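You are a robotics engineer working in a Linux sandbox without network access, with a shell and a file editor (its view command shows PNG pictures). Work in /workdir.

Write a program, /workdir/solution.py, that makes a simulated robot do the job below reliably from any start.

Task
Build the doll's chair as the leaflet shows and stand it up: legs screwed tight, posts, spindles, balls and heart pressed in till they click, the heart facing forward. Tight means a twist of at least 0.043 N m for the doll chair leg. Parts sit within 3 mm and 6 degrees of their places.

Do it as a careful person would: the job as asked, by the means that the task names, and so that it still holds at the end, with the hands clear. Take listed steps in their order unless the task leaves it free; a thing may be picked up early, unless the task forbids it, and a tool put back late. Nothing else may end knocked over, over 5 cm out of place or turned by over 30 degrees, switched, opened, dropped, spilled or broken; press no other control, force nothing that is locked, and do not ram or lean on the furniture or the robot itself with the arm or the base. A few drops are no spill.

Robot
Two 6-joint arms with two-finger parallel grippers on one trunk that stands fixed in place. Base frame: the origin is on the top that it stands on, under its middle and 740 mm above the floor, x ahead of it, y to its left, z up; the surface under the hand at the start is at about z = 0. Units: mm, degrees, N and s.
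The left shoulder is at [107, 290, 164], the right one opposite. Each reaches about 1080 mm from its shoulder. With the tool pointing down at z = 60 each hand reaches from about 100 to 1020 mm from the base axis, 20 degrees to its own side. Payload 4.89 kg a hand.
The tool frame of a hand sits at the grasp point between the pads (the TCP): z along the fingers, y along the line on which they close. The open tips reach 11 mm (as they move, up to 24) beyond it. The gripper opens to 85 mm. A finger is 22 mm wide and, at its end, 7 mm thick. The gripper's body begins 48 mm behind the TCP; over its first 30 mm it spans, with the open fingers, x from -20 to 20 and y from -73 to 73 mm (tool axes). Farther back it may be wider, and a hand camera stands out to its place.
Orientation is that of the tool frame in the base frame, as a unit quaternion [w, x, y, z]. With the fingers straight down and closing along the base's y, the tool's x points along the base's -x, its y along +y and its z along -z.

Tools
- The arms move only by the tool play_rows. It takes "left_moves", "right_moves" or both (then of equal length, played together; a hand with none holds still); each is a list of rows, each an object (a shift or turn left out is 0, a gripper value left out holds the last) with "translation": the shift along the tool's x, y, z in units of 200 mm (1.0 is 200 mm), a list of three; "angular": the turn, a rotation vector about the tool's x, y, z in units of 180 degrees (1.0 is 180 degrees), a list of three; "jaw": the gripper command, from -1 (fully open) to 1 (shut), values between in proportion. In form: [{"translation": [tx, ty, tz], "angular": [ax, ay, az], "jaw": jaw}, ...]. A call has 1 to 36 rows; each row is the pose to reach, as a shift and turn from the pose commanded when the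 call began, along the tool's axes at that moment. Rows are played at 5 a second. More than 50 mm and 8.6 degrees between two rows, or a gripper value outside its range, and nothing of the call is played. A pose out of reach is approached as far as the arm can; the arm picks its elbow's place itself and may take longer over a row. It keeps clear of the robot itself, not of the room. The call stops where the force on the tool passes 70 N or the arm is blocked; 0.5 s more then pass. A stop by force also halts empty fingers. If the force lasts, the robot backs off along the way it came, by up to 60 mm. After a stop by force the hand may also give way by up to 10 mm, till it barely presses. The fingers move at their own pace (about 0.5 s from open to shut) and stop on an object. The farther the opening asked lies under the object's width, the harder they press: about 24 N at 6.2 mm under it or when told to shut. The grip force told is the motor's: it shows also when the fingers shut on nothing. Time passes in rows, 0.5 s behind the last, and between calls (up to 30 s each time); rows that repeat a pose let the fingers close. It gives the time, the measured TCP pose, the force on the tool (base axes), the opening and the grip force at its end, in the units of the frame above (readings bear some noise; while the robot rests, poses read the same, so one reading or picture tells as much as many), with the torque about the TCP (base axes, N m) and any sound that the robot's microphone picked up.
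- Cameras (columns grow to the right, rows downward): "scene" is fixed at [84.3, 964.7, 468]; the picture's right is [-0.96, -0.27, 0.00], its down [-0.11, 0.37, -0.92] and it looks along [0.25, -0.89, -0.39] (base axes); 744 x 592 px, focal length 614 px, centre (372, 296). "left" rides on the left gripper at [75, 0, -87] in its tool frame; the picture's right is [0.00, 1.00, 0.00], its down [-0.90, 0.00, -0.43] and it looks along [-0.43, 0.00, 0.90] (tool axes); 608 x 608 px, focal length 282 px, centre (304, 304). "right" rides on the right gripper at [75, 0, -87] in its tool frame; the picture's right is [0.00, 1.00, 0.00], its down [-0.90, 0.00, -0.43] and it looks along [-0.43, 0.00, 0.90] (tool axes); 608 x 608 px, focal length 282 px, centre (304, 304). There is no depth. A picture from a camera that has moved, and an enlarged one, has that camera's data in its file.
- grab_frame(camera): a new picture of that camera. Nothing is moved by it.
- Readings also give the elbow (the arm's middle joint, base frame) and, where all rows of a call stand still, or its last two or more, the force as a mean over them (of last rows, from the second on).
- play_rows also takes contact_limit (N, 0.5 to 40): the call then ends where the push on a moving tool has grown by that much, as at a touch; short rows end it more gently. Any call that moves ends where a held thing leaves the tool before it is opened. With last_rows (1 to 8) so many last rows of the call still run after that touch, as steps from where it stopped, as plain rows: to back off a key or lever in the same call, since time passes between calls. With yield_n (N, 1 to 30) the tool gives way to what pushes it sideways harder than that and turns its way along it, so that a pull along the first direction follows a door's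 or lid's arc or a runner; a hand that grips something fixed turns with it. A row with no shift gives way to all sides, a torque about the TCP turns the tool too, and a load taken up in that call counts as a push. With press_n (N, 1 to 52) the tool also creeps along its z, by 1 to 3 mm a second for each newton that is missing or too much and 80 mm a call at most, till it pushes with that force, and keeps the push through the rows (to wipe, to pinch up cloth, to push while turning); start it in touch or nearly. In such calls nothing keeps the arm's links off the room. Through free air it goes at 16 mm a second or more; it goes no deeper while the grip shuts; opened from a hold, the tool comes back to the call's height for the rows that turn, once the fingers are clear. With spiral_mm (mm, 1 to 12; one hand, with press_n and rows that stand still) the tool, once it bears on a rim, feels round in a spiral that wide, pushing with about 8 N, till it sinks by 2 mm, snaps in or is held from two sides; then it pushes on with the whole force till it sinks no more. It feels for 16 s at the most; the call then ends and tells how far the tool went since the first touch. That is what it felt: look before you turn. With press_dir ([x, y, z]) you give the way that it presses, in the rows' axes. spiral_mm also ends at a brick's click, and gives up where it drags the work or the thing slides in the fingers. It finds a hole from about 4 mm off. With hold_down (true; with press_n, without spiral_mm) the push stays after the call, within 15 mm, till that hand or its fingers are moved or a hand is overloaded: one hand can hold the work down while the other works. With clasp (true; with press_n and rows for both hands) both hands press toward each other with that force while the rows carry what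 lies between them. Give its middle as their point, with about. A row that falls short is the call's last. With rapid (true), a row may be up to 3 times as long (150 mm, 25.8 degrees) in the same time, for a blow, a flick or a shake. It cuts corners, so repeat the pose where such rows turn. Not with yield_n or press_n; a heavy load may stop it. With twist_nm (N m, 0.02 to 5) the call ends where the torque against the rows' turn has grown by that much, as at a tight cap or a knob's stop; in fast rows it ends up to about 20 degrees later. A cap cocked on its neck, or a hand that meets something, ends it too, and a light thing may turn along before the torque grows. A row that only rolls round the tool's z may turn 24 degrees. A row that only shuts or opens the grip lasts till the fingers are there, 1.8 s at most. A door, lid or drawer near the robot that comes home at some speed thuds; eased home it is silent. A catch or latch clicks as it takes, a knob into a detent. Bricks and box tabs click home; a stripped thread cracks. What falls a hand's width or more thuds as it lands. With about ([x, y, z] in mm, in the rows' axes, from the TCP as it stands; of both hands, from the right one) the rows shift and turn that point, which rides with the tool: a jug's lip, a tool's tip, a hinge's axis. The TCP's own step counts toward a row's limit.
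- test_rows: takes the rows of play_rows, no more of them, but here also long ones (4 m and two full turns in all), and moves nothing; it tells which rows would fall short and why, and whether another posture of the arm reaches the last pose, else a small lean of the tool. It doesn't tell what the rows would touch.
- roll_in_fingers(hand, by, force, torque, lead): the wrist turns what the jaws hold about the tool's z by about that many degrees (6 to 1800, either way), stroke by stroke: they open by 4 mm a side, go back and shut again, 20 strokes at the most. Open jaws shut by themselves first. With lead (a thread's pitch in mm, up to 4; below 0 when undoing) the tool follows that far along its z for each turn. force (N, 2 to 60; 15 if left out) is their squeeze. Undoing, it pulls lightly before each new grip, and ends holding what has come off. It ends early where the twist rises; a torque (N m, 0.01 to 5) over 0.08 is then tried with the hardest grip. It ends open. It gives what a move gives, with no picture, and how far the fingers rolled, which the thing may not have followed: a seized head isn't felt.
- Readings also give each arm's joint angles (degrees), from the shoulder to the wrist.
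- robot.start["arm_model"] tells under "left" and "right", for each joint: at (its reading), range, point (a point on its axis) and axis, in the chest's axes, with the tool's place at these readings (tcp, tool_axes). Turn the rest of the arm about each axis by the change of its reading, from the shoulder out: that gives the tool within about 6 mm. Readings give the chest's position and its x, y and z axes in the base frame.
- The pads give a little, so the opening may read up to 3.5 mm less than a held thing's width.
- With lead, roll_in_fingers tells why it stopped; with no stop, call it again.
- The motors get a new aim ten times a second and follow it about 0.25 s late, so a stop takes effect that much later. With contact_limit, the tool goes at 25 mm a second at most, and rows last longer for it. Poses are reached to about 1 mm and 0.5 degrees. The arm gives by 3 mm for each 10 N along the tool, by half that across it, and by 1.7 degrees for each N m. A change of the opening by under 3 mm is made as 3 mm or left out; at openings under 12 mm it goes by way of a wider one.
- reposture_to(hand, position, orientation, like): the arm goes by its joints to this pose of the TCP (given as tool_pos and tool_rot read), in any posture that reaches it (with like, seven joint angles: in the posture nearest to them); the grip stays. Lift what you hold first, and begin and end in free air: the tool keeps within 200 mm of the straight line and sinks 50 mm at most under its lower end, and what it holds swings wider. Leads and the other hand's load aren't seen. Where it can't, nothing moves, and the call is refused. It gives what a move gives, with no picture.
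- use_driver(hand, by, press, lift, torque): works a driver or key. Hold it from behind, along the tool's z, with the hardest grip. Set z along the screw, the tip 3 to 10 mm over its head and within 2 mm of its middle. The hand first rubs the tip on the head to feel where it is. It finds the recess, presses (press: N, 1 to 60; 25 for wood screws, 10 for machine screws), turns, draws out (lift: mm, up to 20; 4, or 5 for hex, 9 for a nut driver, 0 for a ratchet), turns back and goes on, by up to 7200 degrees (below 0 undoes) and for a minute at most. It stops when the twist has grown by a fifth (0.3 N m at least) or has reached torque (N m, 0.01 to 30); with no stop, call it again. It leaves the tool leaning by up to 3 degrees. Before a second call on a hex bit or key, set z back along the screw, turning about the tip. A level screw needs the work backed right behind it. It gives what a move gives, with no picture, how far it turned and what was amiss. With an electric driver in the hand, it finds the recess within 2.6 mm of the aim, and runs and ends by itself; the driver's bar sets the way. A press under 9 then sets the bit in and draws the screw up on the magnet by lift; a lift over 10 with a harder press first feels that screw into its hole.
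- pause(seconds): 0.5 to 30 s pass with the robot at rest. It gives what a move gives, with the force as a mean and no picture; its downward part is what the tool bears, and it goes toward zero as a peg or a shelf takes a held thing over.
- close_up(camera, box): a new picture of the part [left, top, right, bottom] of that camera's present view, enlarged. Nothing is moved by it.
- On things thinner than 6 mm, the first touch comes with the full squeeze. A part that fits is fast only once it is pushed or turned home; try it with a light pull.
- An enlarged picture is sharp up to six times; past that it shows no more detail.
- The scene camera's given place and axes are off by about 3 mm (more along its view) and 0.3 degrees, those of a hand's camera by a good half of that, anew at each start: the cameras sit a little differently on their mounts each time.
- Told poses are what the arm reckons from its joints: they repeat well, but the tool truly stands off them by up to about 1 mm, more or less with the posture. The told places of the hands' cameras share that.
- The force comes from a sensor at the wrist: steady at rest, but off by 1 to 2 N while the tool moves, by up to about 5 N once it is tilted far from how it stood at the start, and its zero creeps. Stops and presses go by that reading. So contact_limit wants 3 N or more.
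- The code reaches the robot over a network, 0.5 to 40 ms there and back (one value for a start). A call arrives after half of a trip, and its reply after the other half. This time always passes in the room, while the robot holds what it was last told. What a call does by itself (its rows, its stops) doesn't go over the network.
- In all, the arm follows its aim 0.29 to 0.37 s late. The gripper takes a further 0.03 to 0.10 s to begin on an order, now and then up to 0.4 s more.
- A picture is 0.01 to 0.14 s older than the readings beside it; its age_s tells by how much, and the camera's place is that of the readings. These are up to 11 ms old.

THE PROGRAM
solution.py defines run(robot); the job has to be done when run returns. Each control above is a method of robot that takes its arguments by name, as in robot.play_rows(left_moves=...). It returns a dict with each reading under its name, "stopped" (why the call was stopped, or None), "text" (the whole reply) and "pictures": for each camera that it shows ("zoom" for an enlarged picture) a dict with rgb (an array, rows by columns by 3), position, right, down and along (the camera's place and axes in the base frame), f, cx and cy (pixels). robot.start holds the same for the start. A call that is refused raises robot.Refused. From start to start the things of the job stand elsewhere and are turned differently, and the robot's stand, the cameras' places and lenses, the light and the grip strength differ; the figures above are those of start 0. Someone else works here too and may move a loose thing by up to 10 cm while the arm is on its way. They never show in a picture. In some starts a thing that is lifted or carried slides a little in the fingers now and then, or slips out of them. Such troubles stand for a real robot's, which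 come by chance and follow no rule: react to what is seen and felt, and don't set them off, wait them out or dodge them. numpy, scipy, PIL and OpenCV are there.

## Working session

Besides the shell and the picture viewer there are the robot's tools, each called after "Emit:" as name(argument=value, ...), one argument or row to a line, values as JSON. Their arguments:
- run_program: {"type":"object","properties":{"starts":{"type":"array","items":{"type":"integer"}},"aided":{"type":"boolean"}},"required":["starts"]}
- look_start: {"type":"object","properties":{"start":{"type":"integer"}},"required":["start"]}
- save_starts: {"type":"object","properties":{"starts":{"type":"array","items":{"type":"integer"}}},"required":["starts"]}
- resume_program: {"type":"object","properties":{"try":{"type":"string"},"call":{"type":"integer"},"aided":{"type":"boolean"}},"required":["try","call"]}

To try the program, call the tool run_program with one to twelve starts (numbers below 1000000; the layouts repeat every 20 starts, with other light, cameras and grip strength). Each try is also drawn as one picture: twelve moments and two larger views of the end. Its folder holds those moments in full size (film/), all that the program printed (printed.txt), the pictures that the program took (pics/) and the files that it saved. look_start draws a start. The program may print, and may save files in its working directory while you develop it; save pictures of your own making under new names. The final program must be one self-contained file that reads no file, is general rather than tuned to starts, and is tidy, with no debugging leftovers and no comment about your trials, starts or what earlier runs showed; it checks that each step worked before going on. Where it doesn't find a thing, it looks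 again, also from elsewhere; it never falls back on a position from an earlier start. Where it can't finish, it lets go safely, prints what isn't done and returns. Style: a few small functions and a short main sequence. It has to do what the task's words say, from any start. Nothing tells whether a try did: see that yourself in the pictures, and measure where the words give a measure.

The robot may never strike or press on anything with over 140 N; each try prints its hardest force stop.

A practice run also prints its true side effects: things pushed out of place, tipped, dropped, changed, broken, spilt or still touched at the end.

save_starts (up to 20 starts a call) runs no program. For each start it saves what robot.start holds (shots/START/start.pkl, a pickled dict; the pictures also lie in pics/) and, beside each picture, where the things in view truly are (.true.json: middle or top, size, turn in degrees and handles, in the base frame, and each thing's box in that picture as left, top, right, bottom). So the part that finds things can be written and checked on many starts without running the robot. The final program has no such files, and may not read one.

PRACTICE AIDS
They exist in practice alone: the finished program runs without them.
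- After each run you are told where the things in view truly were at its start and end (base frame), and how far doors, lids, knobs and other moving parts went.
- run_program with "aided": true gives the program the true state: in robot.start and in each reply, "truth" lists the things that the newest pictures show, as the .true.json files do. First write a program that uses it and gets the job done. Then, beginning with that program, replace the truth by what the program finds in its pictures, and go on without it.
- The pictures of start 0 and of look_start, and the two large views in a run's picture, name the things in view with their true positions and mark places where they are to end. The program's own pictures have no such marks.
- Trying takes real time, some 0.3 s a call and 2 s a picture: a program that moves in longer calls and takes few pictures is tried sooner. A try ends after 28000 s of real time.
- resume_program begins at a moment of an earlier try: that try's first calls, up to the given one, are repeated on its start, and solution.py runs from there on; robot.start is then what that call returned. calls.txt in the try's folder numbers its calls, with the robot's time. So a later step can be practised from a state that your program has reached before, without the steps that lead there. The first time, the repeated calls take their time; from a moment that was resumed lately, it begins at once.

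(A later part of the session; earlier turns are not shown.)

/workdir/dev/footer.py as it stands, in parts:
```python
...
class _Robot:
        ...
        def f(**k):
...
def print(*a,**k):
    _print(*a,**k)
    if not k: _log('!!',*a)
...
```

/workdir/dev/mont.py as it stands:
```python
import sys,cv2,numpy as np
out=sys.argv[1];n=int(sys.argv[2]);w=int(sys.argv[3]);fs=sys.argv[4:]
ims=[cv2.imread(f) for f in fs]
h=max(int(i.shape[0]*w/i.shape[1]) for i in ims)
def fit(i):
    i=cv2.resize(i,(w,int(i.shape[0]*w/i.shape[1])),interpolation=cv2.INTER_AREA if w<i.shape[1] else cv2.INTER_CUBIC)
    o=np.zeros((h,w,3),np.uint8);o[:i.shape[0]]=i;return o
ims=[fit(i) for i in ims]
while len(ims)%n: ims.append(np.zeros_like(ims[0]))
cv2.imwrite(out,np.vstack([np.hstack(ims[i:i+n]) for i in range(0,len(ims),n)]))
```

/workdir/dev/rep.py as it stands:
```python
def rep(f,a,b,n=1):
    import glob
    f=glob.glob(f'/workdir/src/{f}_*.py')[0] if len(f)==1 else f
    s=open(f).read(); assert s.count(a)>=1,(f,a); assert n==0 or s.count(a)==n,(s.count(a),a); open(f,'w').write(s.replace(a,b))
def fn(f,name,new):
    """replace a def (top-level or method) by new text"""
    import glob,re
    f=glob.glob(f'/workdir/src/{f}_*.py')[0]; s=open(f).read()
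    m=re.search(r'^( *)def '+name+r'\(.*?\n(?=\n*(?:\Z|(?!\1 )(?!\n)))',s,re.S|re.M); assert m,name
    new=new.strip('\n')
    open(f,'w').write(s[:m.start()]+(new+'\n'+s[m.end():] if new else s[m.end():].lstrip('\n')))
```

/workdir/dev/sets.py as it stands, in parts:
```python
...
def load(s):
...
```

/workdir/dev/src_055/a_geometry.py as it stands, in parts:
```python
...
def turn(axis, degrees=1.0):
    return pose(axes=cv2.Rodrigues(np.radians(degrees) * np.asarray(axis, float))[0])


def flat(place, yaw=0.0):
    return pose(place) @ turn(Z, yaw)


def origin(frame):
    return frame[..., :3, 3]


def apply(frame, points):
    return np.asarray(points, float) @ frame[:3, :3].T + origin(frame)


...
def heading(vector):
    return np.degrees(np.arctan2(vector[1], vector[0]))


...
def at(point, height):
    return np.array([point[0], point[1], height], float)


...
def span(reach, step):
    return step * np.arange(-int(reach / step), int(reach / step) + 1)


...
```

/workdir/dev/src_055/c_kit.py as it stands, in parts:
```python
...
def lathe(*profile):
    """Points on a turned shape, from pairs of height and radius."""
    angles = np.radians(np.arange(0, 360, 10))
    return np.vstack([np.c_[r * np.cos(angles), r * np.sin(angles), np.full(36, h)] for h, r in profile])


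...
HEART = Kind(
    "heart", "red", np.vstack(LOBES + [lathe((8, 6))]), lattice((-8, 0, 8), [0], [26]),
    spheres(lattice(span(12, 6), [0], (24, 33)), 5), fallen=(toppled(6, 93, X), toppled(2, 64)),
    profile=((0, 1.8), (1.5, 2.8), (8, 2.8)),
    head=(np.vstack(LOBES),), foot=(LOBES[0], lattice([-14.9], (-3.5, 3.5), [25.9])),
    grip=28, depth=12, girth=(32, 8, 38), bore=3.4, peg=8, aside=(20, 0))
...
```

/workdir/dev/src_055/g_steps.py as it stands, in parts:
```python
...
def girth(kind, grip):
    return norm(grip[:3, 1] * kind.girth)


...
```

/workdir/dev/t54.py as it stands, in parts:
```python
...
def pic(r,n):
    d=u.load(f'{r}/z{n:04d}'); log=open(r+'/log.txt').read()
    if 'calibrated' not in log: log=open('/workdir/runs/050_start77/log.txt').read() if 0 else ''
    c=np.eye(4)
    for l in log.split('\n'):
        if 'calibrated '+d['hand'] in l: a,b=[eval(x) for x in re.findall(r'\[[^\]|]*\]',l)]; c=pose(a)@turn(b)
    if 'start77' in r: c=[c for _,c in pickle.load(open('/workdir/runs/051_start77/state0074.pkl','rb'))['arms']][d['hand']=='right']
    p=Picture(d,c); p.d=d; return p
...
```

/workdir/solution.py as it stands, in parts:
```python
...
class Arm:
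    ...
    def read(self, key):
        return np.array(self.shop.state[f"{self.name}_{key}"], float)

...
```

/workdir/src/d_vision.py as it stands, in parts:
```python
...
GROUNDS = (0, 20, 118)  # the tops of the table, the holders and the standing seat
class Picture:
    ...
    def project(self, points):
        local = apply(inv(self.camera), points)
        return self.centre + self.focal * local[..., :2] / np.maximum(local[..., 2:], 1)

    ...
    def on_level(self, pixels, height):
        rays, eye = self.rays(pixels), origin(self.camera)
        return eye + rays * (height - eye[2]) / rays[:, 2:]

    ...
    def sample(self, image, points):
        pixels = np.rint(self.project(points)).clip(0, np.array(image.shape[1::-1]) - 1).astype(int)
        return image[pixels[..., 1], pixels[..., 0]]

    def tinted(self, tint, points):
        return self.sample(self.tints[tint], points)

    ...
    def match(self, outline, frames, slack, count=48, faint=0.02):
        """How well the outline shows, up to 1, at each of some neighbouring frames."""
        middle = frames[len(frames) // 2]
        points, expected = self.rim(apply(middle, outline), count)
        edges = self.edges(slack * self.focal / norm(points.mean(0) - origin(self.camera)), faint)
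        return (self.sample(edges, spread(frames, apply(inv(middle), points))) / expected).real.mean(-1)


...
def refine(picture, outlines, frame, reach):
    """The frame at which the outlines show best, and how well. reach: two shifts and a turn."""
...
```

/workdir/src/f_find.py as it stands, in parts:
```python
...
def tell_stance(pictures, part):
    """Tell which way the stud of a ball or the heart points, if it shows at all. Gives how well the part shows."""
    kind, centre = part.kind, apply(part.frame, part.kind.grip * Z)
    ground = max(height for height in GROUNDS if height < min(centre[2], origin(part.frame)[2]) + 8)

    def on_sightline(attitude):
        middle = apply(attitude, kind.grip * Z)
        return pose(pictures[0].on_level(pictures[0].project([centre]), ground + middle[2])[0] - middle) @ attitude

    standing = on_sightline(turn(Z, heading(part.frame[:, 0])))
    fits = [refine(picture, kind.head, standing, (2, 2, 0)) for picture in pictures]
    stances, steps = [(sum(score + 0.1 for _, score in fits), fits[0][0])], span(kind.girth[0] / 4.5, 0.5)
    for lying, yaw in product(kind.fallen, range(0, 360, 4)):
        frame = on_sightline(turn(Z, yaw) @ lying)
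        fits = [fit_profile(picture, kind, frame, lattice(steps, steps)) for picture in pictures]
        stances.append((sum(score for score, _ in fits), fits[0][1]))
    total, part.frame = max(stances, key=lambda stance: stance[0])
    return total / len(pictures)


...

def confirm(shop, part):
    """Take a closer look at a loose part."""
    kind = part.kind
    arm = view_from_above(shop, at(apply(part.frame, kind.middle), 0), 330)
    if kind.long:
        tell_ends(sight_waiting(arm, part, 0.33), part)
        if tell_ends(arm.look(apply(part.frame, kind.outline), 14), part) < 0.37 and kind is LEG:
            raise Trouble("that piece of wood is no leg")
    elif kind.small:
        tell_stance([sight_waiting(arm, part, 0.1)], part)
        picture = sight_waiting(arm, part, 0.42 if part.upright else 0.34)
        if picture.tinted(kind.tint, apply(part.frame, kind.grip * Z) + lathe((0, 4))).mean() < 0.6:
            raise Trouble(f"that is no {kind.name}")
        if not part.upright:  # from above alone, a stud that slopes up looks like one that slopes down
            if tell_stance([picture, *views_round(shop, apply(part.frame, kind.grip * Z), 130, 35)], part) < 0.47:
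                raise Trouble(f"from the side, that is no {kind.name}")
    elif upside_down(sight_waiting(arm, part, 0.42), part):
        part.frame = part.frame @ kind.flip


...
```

```bash
cd /workdir/dev; cat > t55.py <<'EOF'
from t54 import *
fs=[]
for r,n,k in [('052_start77',224,'HEART'),('054_start419',900,'BALL'),('055_start500',365,'HEART'),('052_start77',46,'BALL')]:
    r='/workdir/runs/'+r; zs=sorted(int(f[-8:-4]) for f in glob.glob(r+'/z*.png')); kind=globals()[k]
    ns=[z for z in zs if z<=n][-4:]; res=pickle.load(open(f'{r}/o{ns[0]:04d}.pkl','rb'))[4]
    ps=[pic(r,x) for x in ns]; fs+=[f'{r}/z{k:04d}.png' for k in ns]
    centre=apply(res[0],kind.grip*Z); g=max(h for h in GROUNDS if h<min(centre[2],origin(res[0])[2])+8)
    p=ps[0].on_level(ps[0].project([centre]),g+kind.grip)[0]
    T=[t for t in ps[0].d['truth'] if kind.name in t['name']]
    print(r,centre,g,p,[(t['centre'],t['yaw']) for t in T],heading(res[0][:,0]))
    for reach in((2,2,0),(7,7,0),(7,7,7)):
        print(reach,[(round(s,2),origin(f)) for f,s in(refine(q,kind.head,flat(at(p,g),heading(res[0][:,0])),reach) for q in ps)])
os.system('python3 mont.py m.jpg 4 250 '+' '.join(fs))
EOF
python3 t55.py | sed 's/np.float64//g; s/array//g'
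```

```text
/workdir/runs/052_start77 [371.2  177.32  34.27] 20 [370.35 177.72  48.  ] [([369.0, 176.0, 19.0], -157.0)] 20.41666666666667
(2, 2, 0) [((0.37), ([368.88, 177.19,  20.  ])), ((0.25), ([373.59, 176.48,  20.  ])), ((0.12), ([368.35, 178.04,  20.  ])), ((0.17), ([369.72, 175.17,  20.  ]))]
(7, 7, 0) [((0.39), ([367.1 , 176.43,  20.  ])), ((0.35), ([375.65, 176.65,  20.  ])), ((0.31), ([363.79, 182.82,  20.  ])), ((0.28), ([366.73, 171.15,  20.  ]))]
(7, 7, 7) [((0.48), ([368.82, 177.23,  20.  ])), ((0.48), ([375.65, 176.89,  20.  ])), ((0.38), ([365.87, 183.68,  20.  ])), ((0.4), ([366.5 , 171.54,  20.  ]))]
/workdir/runs/054_start419 [189.75 140.81   9.  ] 0 [189.35 141.13  17.  ] [([305.0, 229.0, 13.0], -56.0), ([172.0, 144.0, 13.0], 138.0)] 131.99999999999997
(2, 2, 0) [((0.46), ([189.26, 141.92,   0.  ])), ((0.44), ([190.74, 141.93,   0.  ])), ((0.27), ([187.93, 143.27,   0.  ])), ((0.21), ([188.98, 137.68,   0.  ]))]
(7, 7, 0) [((0.45), ([189.24, 141.91,   0.  ])), ((0.48), ([193.99, 140.99,   0.  ])), ((0.43), ([186.18, 145.63,   0.  ])), ((0.45), ([186.18, 135.72,   0.  ]))]
(7, 7, 7) [((0.46), ([189.24, 141.91,   0.  ])), ((0.47), ([193.81, 141.12,   0.  ])), ((0.44), ([185.99, 145.74,   0.  ])), ((0.46), ([185.93, 135.74,   0.  ]))]
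/workdir/runs/055_start500 [333.93 470.3   14.27] 0 [332.88 469.95  28.  ] [([327.0, 470.0, 19.0], -178.0)] -178.95833333333334
(2, 2, 0) [((0.45), ([335.06, 469.95,   0.  ])), ((0.47), ([332.32, 469.76,   0.  ])), ((0.2), ([331.14, 470.15,   0.  ])), ((0.27), ([334.18, 469.31,   0.  ]))]
(7, 7, 0) [((0.52), ([327.12, 469.48,   0.  ])), ((0.54), ([327.05, 469.56,   0.  ])), ((0.37), ([327.04, 469.99,   0.  ])), ((0.45), ([327.21, 468.83,   0.  ]))]
(7, 7, 7) [((0.68), ([327.34, 469.64,  -0.  ])), ((0.62), ([327.05, 469.63,   0.  ])), ((0.5), ([326.68, 469.83,   0.  ])), ((0.52), ([327.12, 469.05,  -0.  ]))]
/workdir/runs/052_start77 [444.5  77.6   9. ] 0 [444.27  78.08  17.  ] [([202.0, 369.0, 13.0], -97.0), ([444.0, 77.0, 13.0], 106.0)] -112.0
(2, 2, 0) [((0.68), ([444.3 ,  77.82,   0.  ])), ((0.64), ([446.69,  78.22,   0.  ])), ((0.64), ([442.51,  80.02,   0.  ])), ((0.51), ([442.87,  76.17,   0.  ]))]
(7, 7, 0) [((0.68), ([444.19,  77.87,   0.  ])), ((0.62), ([446.68,  78.2 ,   0.  ])), ((0.63), ([442.51,  79.96,   0.  ])), ((0.49), ([442.88,  76.2 ,   0.  ]))]
(7, 7, 7) [((0.69), ([444.25,  77.85,   0.  ])), ((0.65), ([446.71,  78.27,   0.  ])), ((0.65), ([442.52,  79.96,   0.  ])), ((0.52), ([442.93,  76.12,   0.  ]))]
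```

View /workdir/dev/m.jpg

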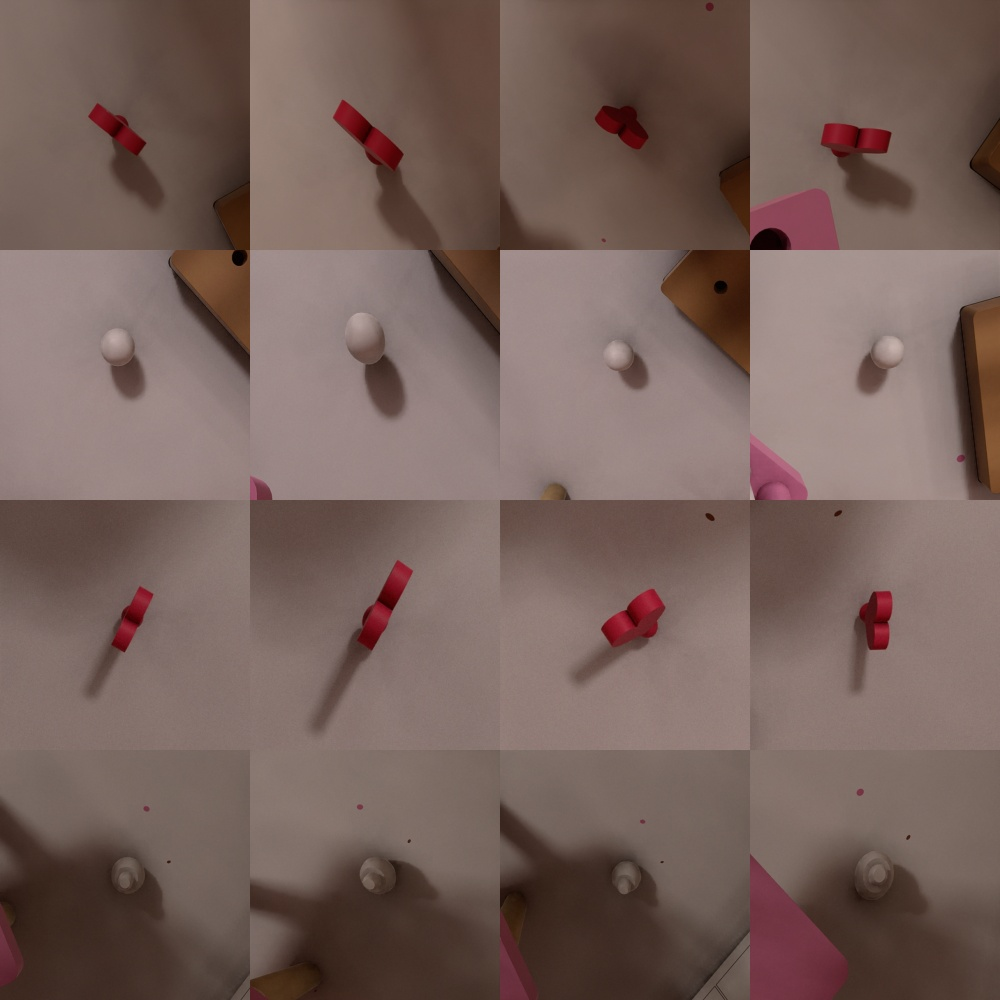

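```bash
cd /workdir; grep 'ball' runs/054_start419/log.txt | grep -v NONE | sed -E 's/ r=\[[^]]*\]//; s/ +/ /g; s/survey.*(top|knob)/survey/' | cut -c1-150 | tail -32
```

```text
[714|1640] sight confirm r ball s=0.60 d=[-0.1 0.2 0. ] at [305.9 228.2 0. ] err=[ 0.9 -0.8 0. ] dyaw=0.0 tilt=0
[715|1640] sight confirm r ball s=0.61 d=[ 0. -0.1 0. ] at [305.9 228.1 0. ] err=[ 0.9 -0.9 0. ] dyaw=0.0 tilt=0
[717|1645] sight confirm r ball s=0.69 d=[0.6 1.3 0. ] at [172.6 143.3 0. ] err=[ 0.6 -0.7 0. ] dyaw=0.0 tilt=0
[718|1645] sight confirm r ball s=0.71 d=[0. 0. 0.] at [172.6 143.3 0. ] err=[ 0.6 -0.7 0. ] dyaw=0.0 tilt=0
[721|1651] survey [434 9]; ball [306 228]; ball [173 143]; hear [304 136]
[772|1812] sight confirm l ball s=0.78 d=[-0.8 1.1 0. ] at [305.2 229.1 0. ] err=[0.2 0.1 0. ] dyaw=0.0 tilt=0
[773|1812] sight confirm l ball s=0.79 d=[ 0. -0. 0.] at [305.2 229. 0. ] err=[0.2 0. 0. ] dyaw=0.0 tilt=0
[775|1817] sight confirm l ball s=0.73 d=[0.1 1.7 0. ] at [172.1 143.7 0. ] err=[ 0.1 -0.3 0. ] dyaw=0.0 tilt=0
[776|1817] sight confirm l ball s=0.70 d=[0. 0. 0.] at [172.2 143.7 0. ] err=[ 0.2 -0.3 0. ] dyaw=0.0 tilt=0
[779|1823] survey [434 9]; ball [305 229]; ball [172 144]; hear [303 137]
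[832|1986] sight confirm l ball s=0.74 d=[-0.9 0.9 0. ] at [305.1 228.9 0. ] err=[ 0.1 -0.1 0. ] dyaw=0.0 tilt=0
[833|1986] sight confirm l ball s=0.71 d=[0. 0. 0.] at [305.1 228.9 0. ] err=[ 0.1 -0.1 0. ] dyaw=0.0 tilt=0
[835|1991] sight confirm l ball s=0.73 d=[0.1 1.9 0. ] at [172.1 143.9 0. ] err=[ 0.1 -0.1 0. ] dyaw=0.0 tilt=0
[836|1991] sight confirm l ball s=0.71 d=[-0. 0.1 0. ] at [172. 144. 0.] err=[0. 0. 0.] dyaw=0.0 tilt=0
[839|1997] survey [434 9]; ball [305 229]; ball [172 144]; hear [303 137]
[889|2150] sight confirm l ball s=0.79 d=[-0.8 1.1 0. ] at [305.2 229.1 0. ] err=[0.2 0.1 0. ] dyaw=0.0 tilt=0
[890|2150] sight confirm l ball s=0.81 d=[0. 0. 0.] at [305.2 229.2 0. ] err=[0.2 0.2 0. ] dyaw=0.0 tilt=0
[892|2155] sight confirm l ball s=0.41 d=[-6.3 -1.8 0. ] at [185.7 142.2 0. ] err=[13.7 -1.8 0. ] dyaw=0.0 tilt=0
[893|2155] sight confirm l ball s=0.46 d=[-0.2 0.1 0.2] at [183.4 147.9 23.1] err=[16.2 -1.5 -0.7] dyaw=0.0 tilt=0
[900|2171] lying ball [180.9 148.4 23.1] [0.37, -0.42, -0.83] err=[13.8 -1. -0.7] dyaw=0.0 tilt=0
[903|2183] survey [434 9]; ball [305 229]; ball [181 148]; hear [303 136]
[957|2347] sight confirm r ball s=0.61 d=[-0.3 -0.1 0. ] at [305.7 227.9 0. ] err=[ 0.7 -1.1 0. ] dyaw=0.0 tilt=0
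[958|2347] sight confirm r ball s=0.59 d=[0.1 0. 0. ] at [305.8 227.9 0. ] err=[ 0.8 -1.1 0. ] dyaw=0.0 tilt=0
[960|2352] sight confirm r ball s=0.69 d=[0.6 0.9 0. ] at [172.6 142.9 0. ] err=[ 0.6 -1.1 0. ] dyaw=0.0 tilt=0
[961|2352] sight confirm r ball s=0.68 d=[-0. -0. 0.] at [172.5 142.9 0. ] err=[ 0.5 -1.1 0. ] dyaw=0.0 tilt=0
[964|2358] survey [434 8]; ball [306 228]; ball [173 143]; hear [304 136]
[1017|2512] sight confirm r ball s=0.57 d=[-0.3 0.1 0. ] at [305.7 228.1 0. ] err=[ 0.7 -0.9 0. ] dyaw=0.0 tilt=0
[1018|2512] sight confirm r ball s=0.60 d=[ 0. -0. 0.] at [305.7 228.1 0. ] err=[ 0.7 -0.9 0. ] dyaw=0.0 tilt=0
[1020|2516] sight confirm r ball s=0.71 d=[0.7 1.2 0. ] at [172.7 143.2 0. ] err=[ 0.7 -0.8 0. ] dyaw=0.0 tilt=0
[1021|2516] sight confirm r ball s=0.70 d=[0. 0.1 0. ] at [172.7 143.3 0. ] err=[ 0.7 -0.7 0. ] dyaw=0.0 tilt=0
[1024|2520] survey [434 8]; ball [306 228]; ball [173 143]; hear [303 136]
[1024|2520] !! Stopped: 9 tries in a row failed. Not done: top rail, ball, ball, heart.
```

```bash
cd /workdir/dev; cat > t56.py <<'EOF'
from t54 import *
out=[]
for f in sorted(glob.glob('/workdir/runs/0[45]*/log.txt')):
    prev=None
    for l in open(f):
        m=re.match(r'\[(\d+)\|\d+\]  sight confirm . (ball)  s=.*err=\[(.*)\].*tilt=(\d+)',l)
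        if m and int(m[1])-1==prev:
            r,n=f[:-8],int(m[1]); cam,_,_,_,res=pickle.load(open(f'{r}/o{n:04d}.pkl','rb')); p=P(f'{r}/z{n:04d}'); p.camera=cam
            c=apply(res[0],17*Z); a,b=[np.median(p.sample(p.level,c+lathe((0,x)))) for x in(4,14)]
            out.append((round(float(a-b),2),round(norm(np.array(m[3].split(),float))),r[-12:],n))
        if m: prev=int(m[1])
out.sort(); print(len(out)); print(*out[:14],sep='\n'); print([o[0] for o in out if o[1]>8])
EOF
python3 t56.py
```

```text
149
(-1.43, 166, '/050_start77', 113)
(-1.09, 354, '/051_start77', 357)
(-1.0, 560, '/051_start77', 541)
(-0.83, 411, '/052_start77', 600)
(-0.82, 358, '/051_start77', 439)
(-0.61, 16, '054_start419', 893)
(-0.6, 277, '/051_start77', 386)
(-0.51, 606, '/052_start77', 393)
(-0.43, 1011, '053_start313', 335)
(-0.25, 594, '/052_start77', 1077)
(-0.17, 430, '/052_start77', 768)
(-0.09, 430, '/052_start77', 111)
(-0.04, 0, '054_start417', 327)
(0.02, 0, '/046_start77', 213)
[-1.43, -1.09, -1.0, -0.83, -0.82, -0.61, -0.6, -0.51, -0.43, -0.25, -0.17, -0.09, 0.36]
```

```bash
cd /workdir/dev; cat > e.py <<'EOF'
from rep import *
rep('f','''    standing = on_sightline(turn(Z, heading(part.frame[:, 0])))
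    fits = [refine(picture, kind.head, standing, (2, 2, 0)) for picture in pictures]
    stances, steps = [(sum(score + 0.1 for _, score in fits), fits[0][0])], span(kind.girth[0] / 4.5, 0.5)
''','''    standing, reach = on_sightline(turn(Z, heading(part.frame[:, 0]))), kind.girth[0] / 4.5
    fits = [refine(picture, kind.head, standing, (reach, reach, 0 if kind.round else 8)) for picture in pictures]
    stances, steps = [(sum(score + 0.1 for _, score in fits), fits[0][0])], span(reach, 0.5)
''')
rep('f','''def confirm(shop, part):''','''def true_colour(picture, part):
    """Whether a small part's middle has its tint; a shadow has that of a ball, but is darker than the table."""
    rings = [apply(part.frame, part.kind.grip * Z) + lathe((0, radius)) for radius in (4, 14)]
    inner, outer = np.median(picture.sample(picture.level, rings), axis=1)
    return picture.tinted(part.kind.tint, rings[0]).mean() > 0.6 and (part.kind is HEART or inner > outer - 0.16)


def confirm(shop, part):''')
rep('f','''        if picture.tinted(kind.tint, apply(part.frame, kind.grip * Z) + lathe((0, 4))).mean() < 0.6:
''','''        if not true_colour(picture, part):
''')
EOF
python3 e.py; OMP_NUM_THREADS=1 timeout 300 python3 t54.py > o2.txt; head -7 o2.txt; wc -l o2.txt; grep got o2.txt | grep -v 'got 0 true 0'; cd ..; dev/mk
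```

```text
('052_start77', 46, 'BALL') 0.90 169 [443.72  74.45  25.69]
('052_start77', 224, 'HEART') 0.54 0 [368.91 177.32  20.  ]
('052_start77', 399, 'BALL') 0.39 146 [ 87.1  612.99  23.09]
('052_start77', 1083, 'BALL') 0.39 0 [122.66 607.5    0.  ]
('054_start419', 900, 'BALL') 0.54 0 [189.27 141.9    0.  ]
('055_start500', 365, 'HEART') 0.68 0 [327.33 469.64  -0.  ]
153
160 o2.txt
/050_start77 63 BALL 0.87 got 67 true 67
/050_start77 97 BALL 0.69 got 79 true 79
/050_start77 118 BALL 0.93 got 67 true 67
/050_start77 171 BALL 0.64 got 169 true 66
/051_start77 113 BALL 0.90 got 169 true 169
/051_start77 268 BALL 0.87 got 169 true 169
/051_start77 532 BALL 0.25 got 0 true 67
/051_start77 629 BALL 0.24 got 0 true 67
/051_start77 701 BALL 0.24 got 0 true 67
/052_start77 39 BALL 0.94 got 169 true 169
054_start419 892 BALL 0.59 got 146 true 0
1933 solution.py
```

```bash
cd /workdir; dev/mk final; awk 'length>120{print FILENAME": "FNR}' src/*.py; python3 -m pyflakes solution.py 2>&1 | head; python3 - <<'EOF'
import re
s=open('/workdir/solution.py').read()
names=set(re.findall(r'def (\w+)',s))|set(re.findall(r'\b[A-Z][A-Z_]{2,}\b',s))
print([n for n in names if len(re.findall(r'\b'+n+r'\b',s))<2])
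EOF
cp -r src dev/src_056; grep -n 'open(\|truth\|pickle\|imwrite' solution.py
```

```text
1823 solution.py
python3.13: No module named pyflakes
['OPTFLOW_USE_INITIAL_FLOW', 'TCP', 'MORPH_GRADIENT', 'YXZ']
```

Emit:
run_program(
  starts=[603,605,607,609,611,613],
)

```text
start 603: the program ran to its end; ended at 1222 s after 620 calls; force stops 0; side effects: none; picture: runs/056_start603/film.png
truly, at the start (base frame, mm): doll chair seat middle [398.0, 85.0, 9.0], turned 105.0 degrees; chair top rail middle [442.0, -100.0, 14.0], turned -114.0 degrees; doll chair leg middle [295.0, 306.0, 65.0], turned -114.0 degrees; doll chair leg middle [271.0, 251.0, 65.0], turned -114.0 degrees; doll chair leg middle [350.0, 281.0, 65.0], turned -114.0 degrees; doll chair leg middle [325.0, 227.0, 65.0], turned -114.0 degrees; chair back post middle [214.0, -125.0, 81.0], turned 112.0 degrees; chair back post middle [247.0, -208.0, 81.0], turned 112.0 degrees; chair spindle middle [230.0, -167.0, 79.0], turned 112.0 degrees; chair spindle middle [159.0, -122.0, 79.0], turned 112.0 degrees; chair spindle middle [175.0, -164.0, 79.0], turned 112.0 degrees; chair spindle middle [192.0, -206.0, 79.0], turned 112.0 degrees; chair spindle middle [209.0, -248.0, 79.0], turned 112.0 degrees; chair ball finial middle [277.0, 397.0, 13.0], turned -155.0 degrees; chair ball finial middle [194.0, 142.0, 13.0], turned 76.0 degrees; wooden heart middle [186.0, 285.0, 19.0], turned 99.0 degrees
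truly, at the end (base frame, mm): doll chair seat middle [371.0, 65.0, 109.0], turned 82.0 degrees; chair top rail middle [317.0, 72.0, 252.0], turned -98.0 degrees; doll chair leg middle [349.0, 124.0, 55.0], turned -24.0 degrees; doll chair leg middle [334.0, 15.0, 55.0], turned -29.0 degrees; doll chair leg middle [426.0, 113.0, 55.0], turned -39.0 degrees; doll chair leg middle [411.0, 4.0, 55.0], turned -39.0 degrees; chair back post middle [308.0, 10.0, 179.0], turned 83.0 degrees; chair back post middle [325.0, 135.0, 179.0], turned 85.0 degrees; chair spindle middle [322.0, 114.0, 177.0], turned 128.0 degrees; chair spindle middle [316.0, 72.0, 177.0], turned 113.0 degrees; chair spindle middle [319.0, 93.0, 177.0], turned 68.0 degrees; chair spindle middle [311.0, 31.0, 177.0], turned 113.0 degrees; chair spindle middle [314.0, 52.0, 177.0], turned 143.0 degrees; chair ball finial middle [326.0, 135.0, 271.0], turned 137.0 degrees; chair ball finial middle [308.0, 10.0, 271.0], turned 68.0 degrees; wooden heart middle [317.0, 72.0, 278.0], turned 83.0 degrees
The chair is built.

start 605: the program ran to its end; ended at 1217 s after 624 calls; force stops 0; side effects: none; picture: runs/056_start605/film.png
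truly, at the start (base frame, mm): doll chair seat middle [400.0, 141.0, 9.0], turned 102.0 degrees; chair top rail middle [193.0, 119.0, 14.0], turned 174.0 degrees; doll chair leg middle [283.0, 387.0, 65.0], turned -56.0 degrees; doll chair leg middle [317.0, 338.0, 65.0], turned -56.0 degrees; doll chair leg middle [333.0, 421.0, 65.0], turned -56.0 degrees; doll chair leg middle [366.0, 371.0, 65.0], turned -56.0 degrees; chair back post middle [265.0, -35.0, 81.0], turned 95.0 degrees; chair back post middle [273.0, -124.0, 81.0], turned 95.0 degrees; chair spindle middle [269.0, -80.0, 79.0], turned 95.0 degrees; chair spindle middle [214.0, -16.0, 79.0], turned 95.0 degrees; chair spindle middle [217.0, -61.0, 79.0], turned 95.0 degrees; chair spindle middle [221.0, -106.0, 79.0], turned 95.0 degrees; chair spindle middle [224.0, -151.0, 79.0], turned 95.0 degrees; chair ball finial middle [250.0, 216.0, 13.0], turned -68.0 degrees; chair ball finial middle [473.0, -32.0, 13.0], turned -61.0 degrees; wooden heart middle [454.0, 13.0, 19.0], turned 11.0 degrees
truly, at the end (base frame, mm): doll chair seat middle [375.0, 163.0, 109.0], turned 80.0 degrees; chair top rail middle [321.0, 172.0, 252.0], turned -99.0 degrees; doll chair leg middle [413.0, 101.0, 55.0], turned -84.0 degrees; doll chair leg middle [336.0, 114.0, 55.0], turned -54.0 degrees; doll chair leg middle [354.0, 222.0, 55.0], turned -86.0 degrees; chair back post middle [331.0, 235.0, 179.0], turned 80.0 degrees; chair back post middle [310.0, 110.0, 179.0], turned 80.0 degrees; chair spindle middle [328.0, 214.0, 177.0], turned 109.0 degrees; chair spindle middle [321.0, 172.0, 177.0], turned 95.0 degrees; chair spindle middle [324.0, 193.0, 177.0], turned 65.0 degrees; chair spindle middle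 [317.0, 152.0, 177.0], turned 109.0 degrees; chair spindle middle [314.0, 131.0, 177.0], turned 109.0 degrees; chair ball finial middle [311.0, 110.0, 271.0], turned -18.0 degrees; chair ball finial middle [331.0, 234.0, 271.0], turned -24.0 degrees; wooden heart middle [321.0, 172.0, 278.0], turned 80.0 degrees
The chair is built.

start 607: the program ran to its end; ended at 1211 s after 642 calls; force stops 0; side effects: none; picture: runs/056_start607/film.png
truly, at the start (base frame, mm): doll chair seat middle [324.0, -12.0, 9.0], turned 84.0 degrees; chair top rail middle [149.0, -122.0, 14.0], turned -108.0 degrees; doll chair leg middle [106.0, 176.0, 65.0], turned -87.0 degrees; doll chair leg middle [110.0, 116.0, 65.0], turned -87.0 degrees; doll chair leg middle [166.0, 179.0, 65.0], turned -87.0 degrees; doll chair leg middle [169.0, 119.0, 65.0], turned -87.0 degrees; chair back post middle [309.0, -201.0, 81.0], turned 102.0 degrees; chair back post middle [327.0, -289.0, 81.0], turned 102.0 degrees; chair spindle middle [318.0, -245.0, 79.0], turned 102.0 degrees; chair spindle middle [256.0, -189.0, 79.0], turned 102.0 degrees; chair spindle middle [265.0, -233.0, 79.0], turned 102.0 degrees; chair spindle middle [274.0, -277.0, 79.0], turned 102.0 degrees; chair spindle middle [283.0, -321.0, 79.0], turned 102.0 degrees; chair ball finial middle [451.0, 215.0, 13.0], turned 136.0 degrees; chair ball finial middle [349.0, 357.0, 13.0], turned 103.0 degrees; wooden heart middle [295.0, 346.0, 19.0], turned -10.0 degrees
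truly, at the end (base frame, mm): doll chair seat middle [293.0, -9.0, 109.0], turned 67.0 degrees; chair top rail middle [242.0, 12.0, 252.0], turned -113.0 degrees; doll chair leg middle [316.0, -78.0, 55.0], turned -128.0 degrees; doll chair leg middle [245.0, -48.0, 55.0], turned -99.0 degrees; chair back post middle [218.0, -46.0, 179.0], turned 67.0 degrees; chair back post middle [267.0, 70.0, 179.0], turned 68.0 degrees; chair spindle middle [226.0, -27.0, 177.0], turned 142.0 degrees; chair spindle middle [243.0, 12.0, 177.0], turned 127.0 degrees; chair spindle middle [234.0, -7.0, 177.0], turned 97.0 degrees; chair spindle middle [251.0, 31.0, 177.0], turned 97.0 degrees; chair spindle middle [259.0, 51.0, 177.0], turned 127.0 degrees; chair ball finial middle [266.0, 70.0, 271.0], turned 23.0 degrees; chair ball finial middle [217.0, -46.0, 271.0], turned 35.0 degrees; wooden heart middle [242.0, 12.0, 277.0], turned -112.0 degrees
The chair is built.

start 609: the program ran to its end; ended at 1187 s after 629 calls; force stops 0; side effects: none; picture: runs/056_start609/film.png
truly, at the start (base frame, mm): doll chair seat middle [388.0, -20.0, 9.0], turned 85.0 degrees; chair top rail middle [498.0, -116.0, 14.0], turned -89.0 degrees; doll chair leg middle [230.0, 253.0, 65.0], turned -87.0 degrees; doll chair leg middle [233.0, 193.0, 65.0], turned -87.0 degrees; doll chair leg middle [290.0, 256.0, 65.0], turned -87.0 degrees; doll chair leg middle [293.0, 196.0, 65.0], turned -87.0 degrees; chair back post middle [238.0, -182.0, 81.0], turned 93.0 degrees; chair back post middle [243.0, -272.0, 81.0], turned 93.0 degrees; chair spindle middle [240.0, -227.0, 79.0], turned 93.0 degrees; chair spindle middle [187.0, -162.0, 79.0],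 turned 93.0 degrees; chair spindle middle [189.0, -207.0, 79.0], turned 93.0 degrees; chair spindle middle [191.0, -252.0, 79.0], turned 93.0 degrees; chair spindle middle [194.0, -297.0, 79.0], turned 93.0 degrees; chair ball finial middle [224.0, 125.0, 13.0], turned 161.0 degrees; chair ball finial middle [484.0, 260.0, 13.0], turned 137.0 degrees; wooden heart middle [254.0, 59.0, 19.0], turned -56.0 degrees
truly, at the end (base frame, mm): doll chair seat middle [397.0, 13.0, 109.0], turned 80.0 degrees; chair top rail middle [342.0, 22.0, 252.0], turned -100.0 degrees; doll chair leg middle [358.0, -36.0, 55.0], turned -86.0 degrees; doll chair leg middle [377.0, 72.0, 55.0], turned -100.0 degrees; doll chair leg middle [435.0, -49.0, 55.0], turned -70.0 degrees; chair back post middle [332.0, -40.0, 179.0], turned 101.0 degrees; chair back post middle [353.0, 85.0, 179.0], turned 82.0 degrees; chair spindle middle [342.0, 22.0, 177.0], turned 112.0 degrees; chair spindle middle [335.0, -19.0, 177.0], turned 96.0 degrees; chair spindle middle [339.0, 2.0, 177.0], turned 66.0 degrees; chair spindle middle [346.0, 43.0, 177.0], turned 112.0 degrees; chair spindle middle [350.0, 64.0, 177.0], turned 126.0 degrees; chair ball finial middle [332.0, -40.0, 271.0], turned 166.0 degrees; chair ball finial middle [353.0, 84.0, 271.0], turned 157.0 degrees; wooden heart middle [342.0, 22.0, 277.0], turned -99.0 degrees
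The chair is built.

start 611: the program ran to its end; ended at 1193 s after 634 calls; force stops 0; side effects: none; picture: runs/056_start611/film.png
truly, at the start (base frame, mm): doll chair seat middle [361.0, 58.0, 9.0], turned 93.0 degrees; chair top rail middle [434.0, -155.0, 14.0], turned 86.0 degrees; doll chair leg middle [326.0, 347.0, 65.0], turned -104.0 degrees; doll chair leg middle [312.0, 289.0, 65.0], turned -104.0 degrees; doll chair leg middle [384.0, 333.0, 65.0], turned -104.0 degrees; doll chair leg middle [370.0, 275.0, 65.0], turned -104.0 degrees; chair back post middle [289.0, -131.0, 81.0], turned 67.0 degrees; chair back post middle [253.0, -214.0, 81.0], turned 67.0 degrees; chair spindle middle [271.0, -173.0, 79.0], turned 67.0 degrees; chair spindle middle [252.0, -91.0, 79.0], turned 67.0 degrees; chair spindle middle [234.0, -132.0, 79.0], turned 67.0 degrees; chair spindle middle [216.0, -174.0, 79.0], turned 67.0 degrees; chair spindle middle [198.0, -215.0, 79.0], turned 67.0 degrees; chair ball finial middle [413.0, 169.0, 13.0], turned 68.0 degrees; chair ball finial middle [199.0, 168.0, 13.0], turned -30.0 degrees; wooden heart middle [508.0, 229.0, 19.0], turned 158.0 degrees
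truly, at the end (base frame, mm): doll chair seat middle [347.0, 38.0, 109.0], turned 80.0 degrees; chair top rail middle [292.0, 46.0, 252.0], turned 80.0 degrees; doll chair leg middle [327.0, 97.0, 55.0], turned -55.0 degrees; doll chair leg middle [308.0, -12.0, 55.0], turned -56.0 degrees; doll chair leg middle [404.0, 84.0, 55.0], turned -40.0 degrees; doll chair leg middle [385.0, -25.0, 55.0], turned -41.0 degrees; chair back post middle [282.0, -15.0, 179.0], turned 81.0 degrees; chair back post middle [304.0, 109.0, 179.0], turned 81.0 degrees; chair spindle middle [293.0, 47.0, 177.0], turned 66.0 degrees; chair spindle middle [300.0, 88.0, 177.0], turned 36.0 degrees; chair spindle middle [297.0, 67.0, 177.0], turned 51.0 degrees; chair spindle middle [289.0, 26.0, 177.0], turned 95.0 degrees; chair spindle middle [286.0, 5.0, 177.0], turned 95.0 degrees; chair ball finial middle [303.0, 108.0, 271.0], turned 43.0 degrees; chair ball finial middle [282.0, -16.0, 271.0], turned -54.0 degrees; wooden heart middle [292.0, 46.0, 277.0], turned 82.0 degrees
The chair is built.

start 613: the program ran to its end; ended at 1271 s after 638 calls; force stops 0; side effects: none; picture: runs/056_start613/film.png
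truly, at the start (base frame, mm): doll chair seat middle [399.0, 289.0, 9.0], turned 88.0 degrees; chair top rail middle [198.0, 209.0, 14.0], turned -154.0 degrees; doll chair leg middle [193.0, 489.0, 65.0], turned -68.0 degrees; doll chair leg middle [215.0, 434.0, 65.0], turned -68.0 degrees; doll chair leg middle [248.0, 512.0, 65.0], turned -68.0 degrees; doll chair leg middle [271.0, 457.0, 65.0], turned -68.0 degrees; chair back post middle [373.0, 52.0, 81.0], turned 94.0 degrees; chair back post middle [379.0, -38.0, 81.0], turned 94.0 degrees; chair spindle middle [376.0, 7.0, 79.0], turned 94.0 degrees; chair spindle middle [322.0, 71.0, 79.0], turned 94.0 degrees; chair spindle middle [325.0, 26.0, 79.0], turned 94.0 degrees; chair spindle middle [328.0, -19.0, 79.0], turned 94.0 degrees; chair spindle middle [331.0, -64.0, 79.0], turned 94.0 degrees; chair ball finial middle [277.0, 594.0, 13.0], turned 175.0 degrees; chair ball finial middle [359.0, 617.0, 13.0], turned -144.0 degrees; wooden heart middle [496.0, 612.0, 19.0], turned 131.0 degrees
truly, at the end (base frame, mm): doll chair seat middle [396.0, 289.0, 109.0], turned 91.0 degrees; chair top rail middle [341.0, 288.0, 252.0], turned -89.0 degrees; doll chair leg middle [445.0, 234.0, 55.0], turned -105.0 degrees; doll chair leg middle [366.0, 343.0, 55.0], turned -45.0 degrees; doll chair leg middle [367.0, 233.0, 55.0], turned -75.0 degrees; chair back post middle [340.0, 351.0, 179.0], turned 92.0 degrees; chair back post middle [342.0, 225.0, 179.0], turned 91.0 degrees; chair spindle middle [341.0, 330.0, 177.0], turned 137.0 degrees; chair spindle middle [342.0, 246.0, 177.0], turned 121.0 degrees; chair spindle middle [341.0, 309.0, 177.0], turned 167.0 degrees; chair spindle middle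 [342.0, 267.0, 177.0], turned 121.0 degrees; chair spindle middle [341.0, 288.0, 177.0], turned 136.0 degrees; chair ball finial middle [340.0, 351.0, 271.0], turned 102.0 degrees; chair ball finial middle [342.0, 225.0, 271.0], turned 142.0 degrees; wooden heart middle [341.0, 288.0, 277.0], turned 91.0 degrees
The chair is built.
```

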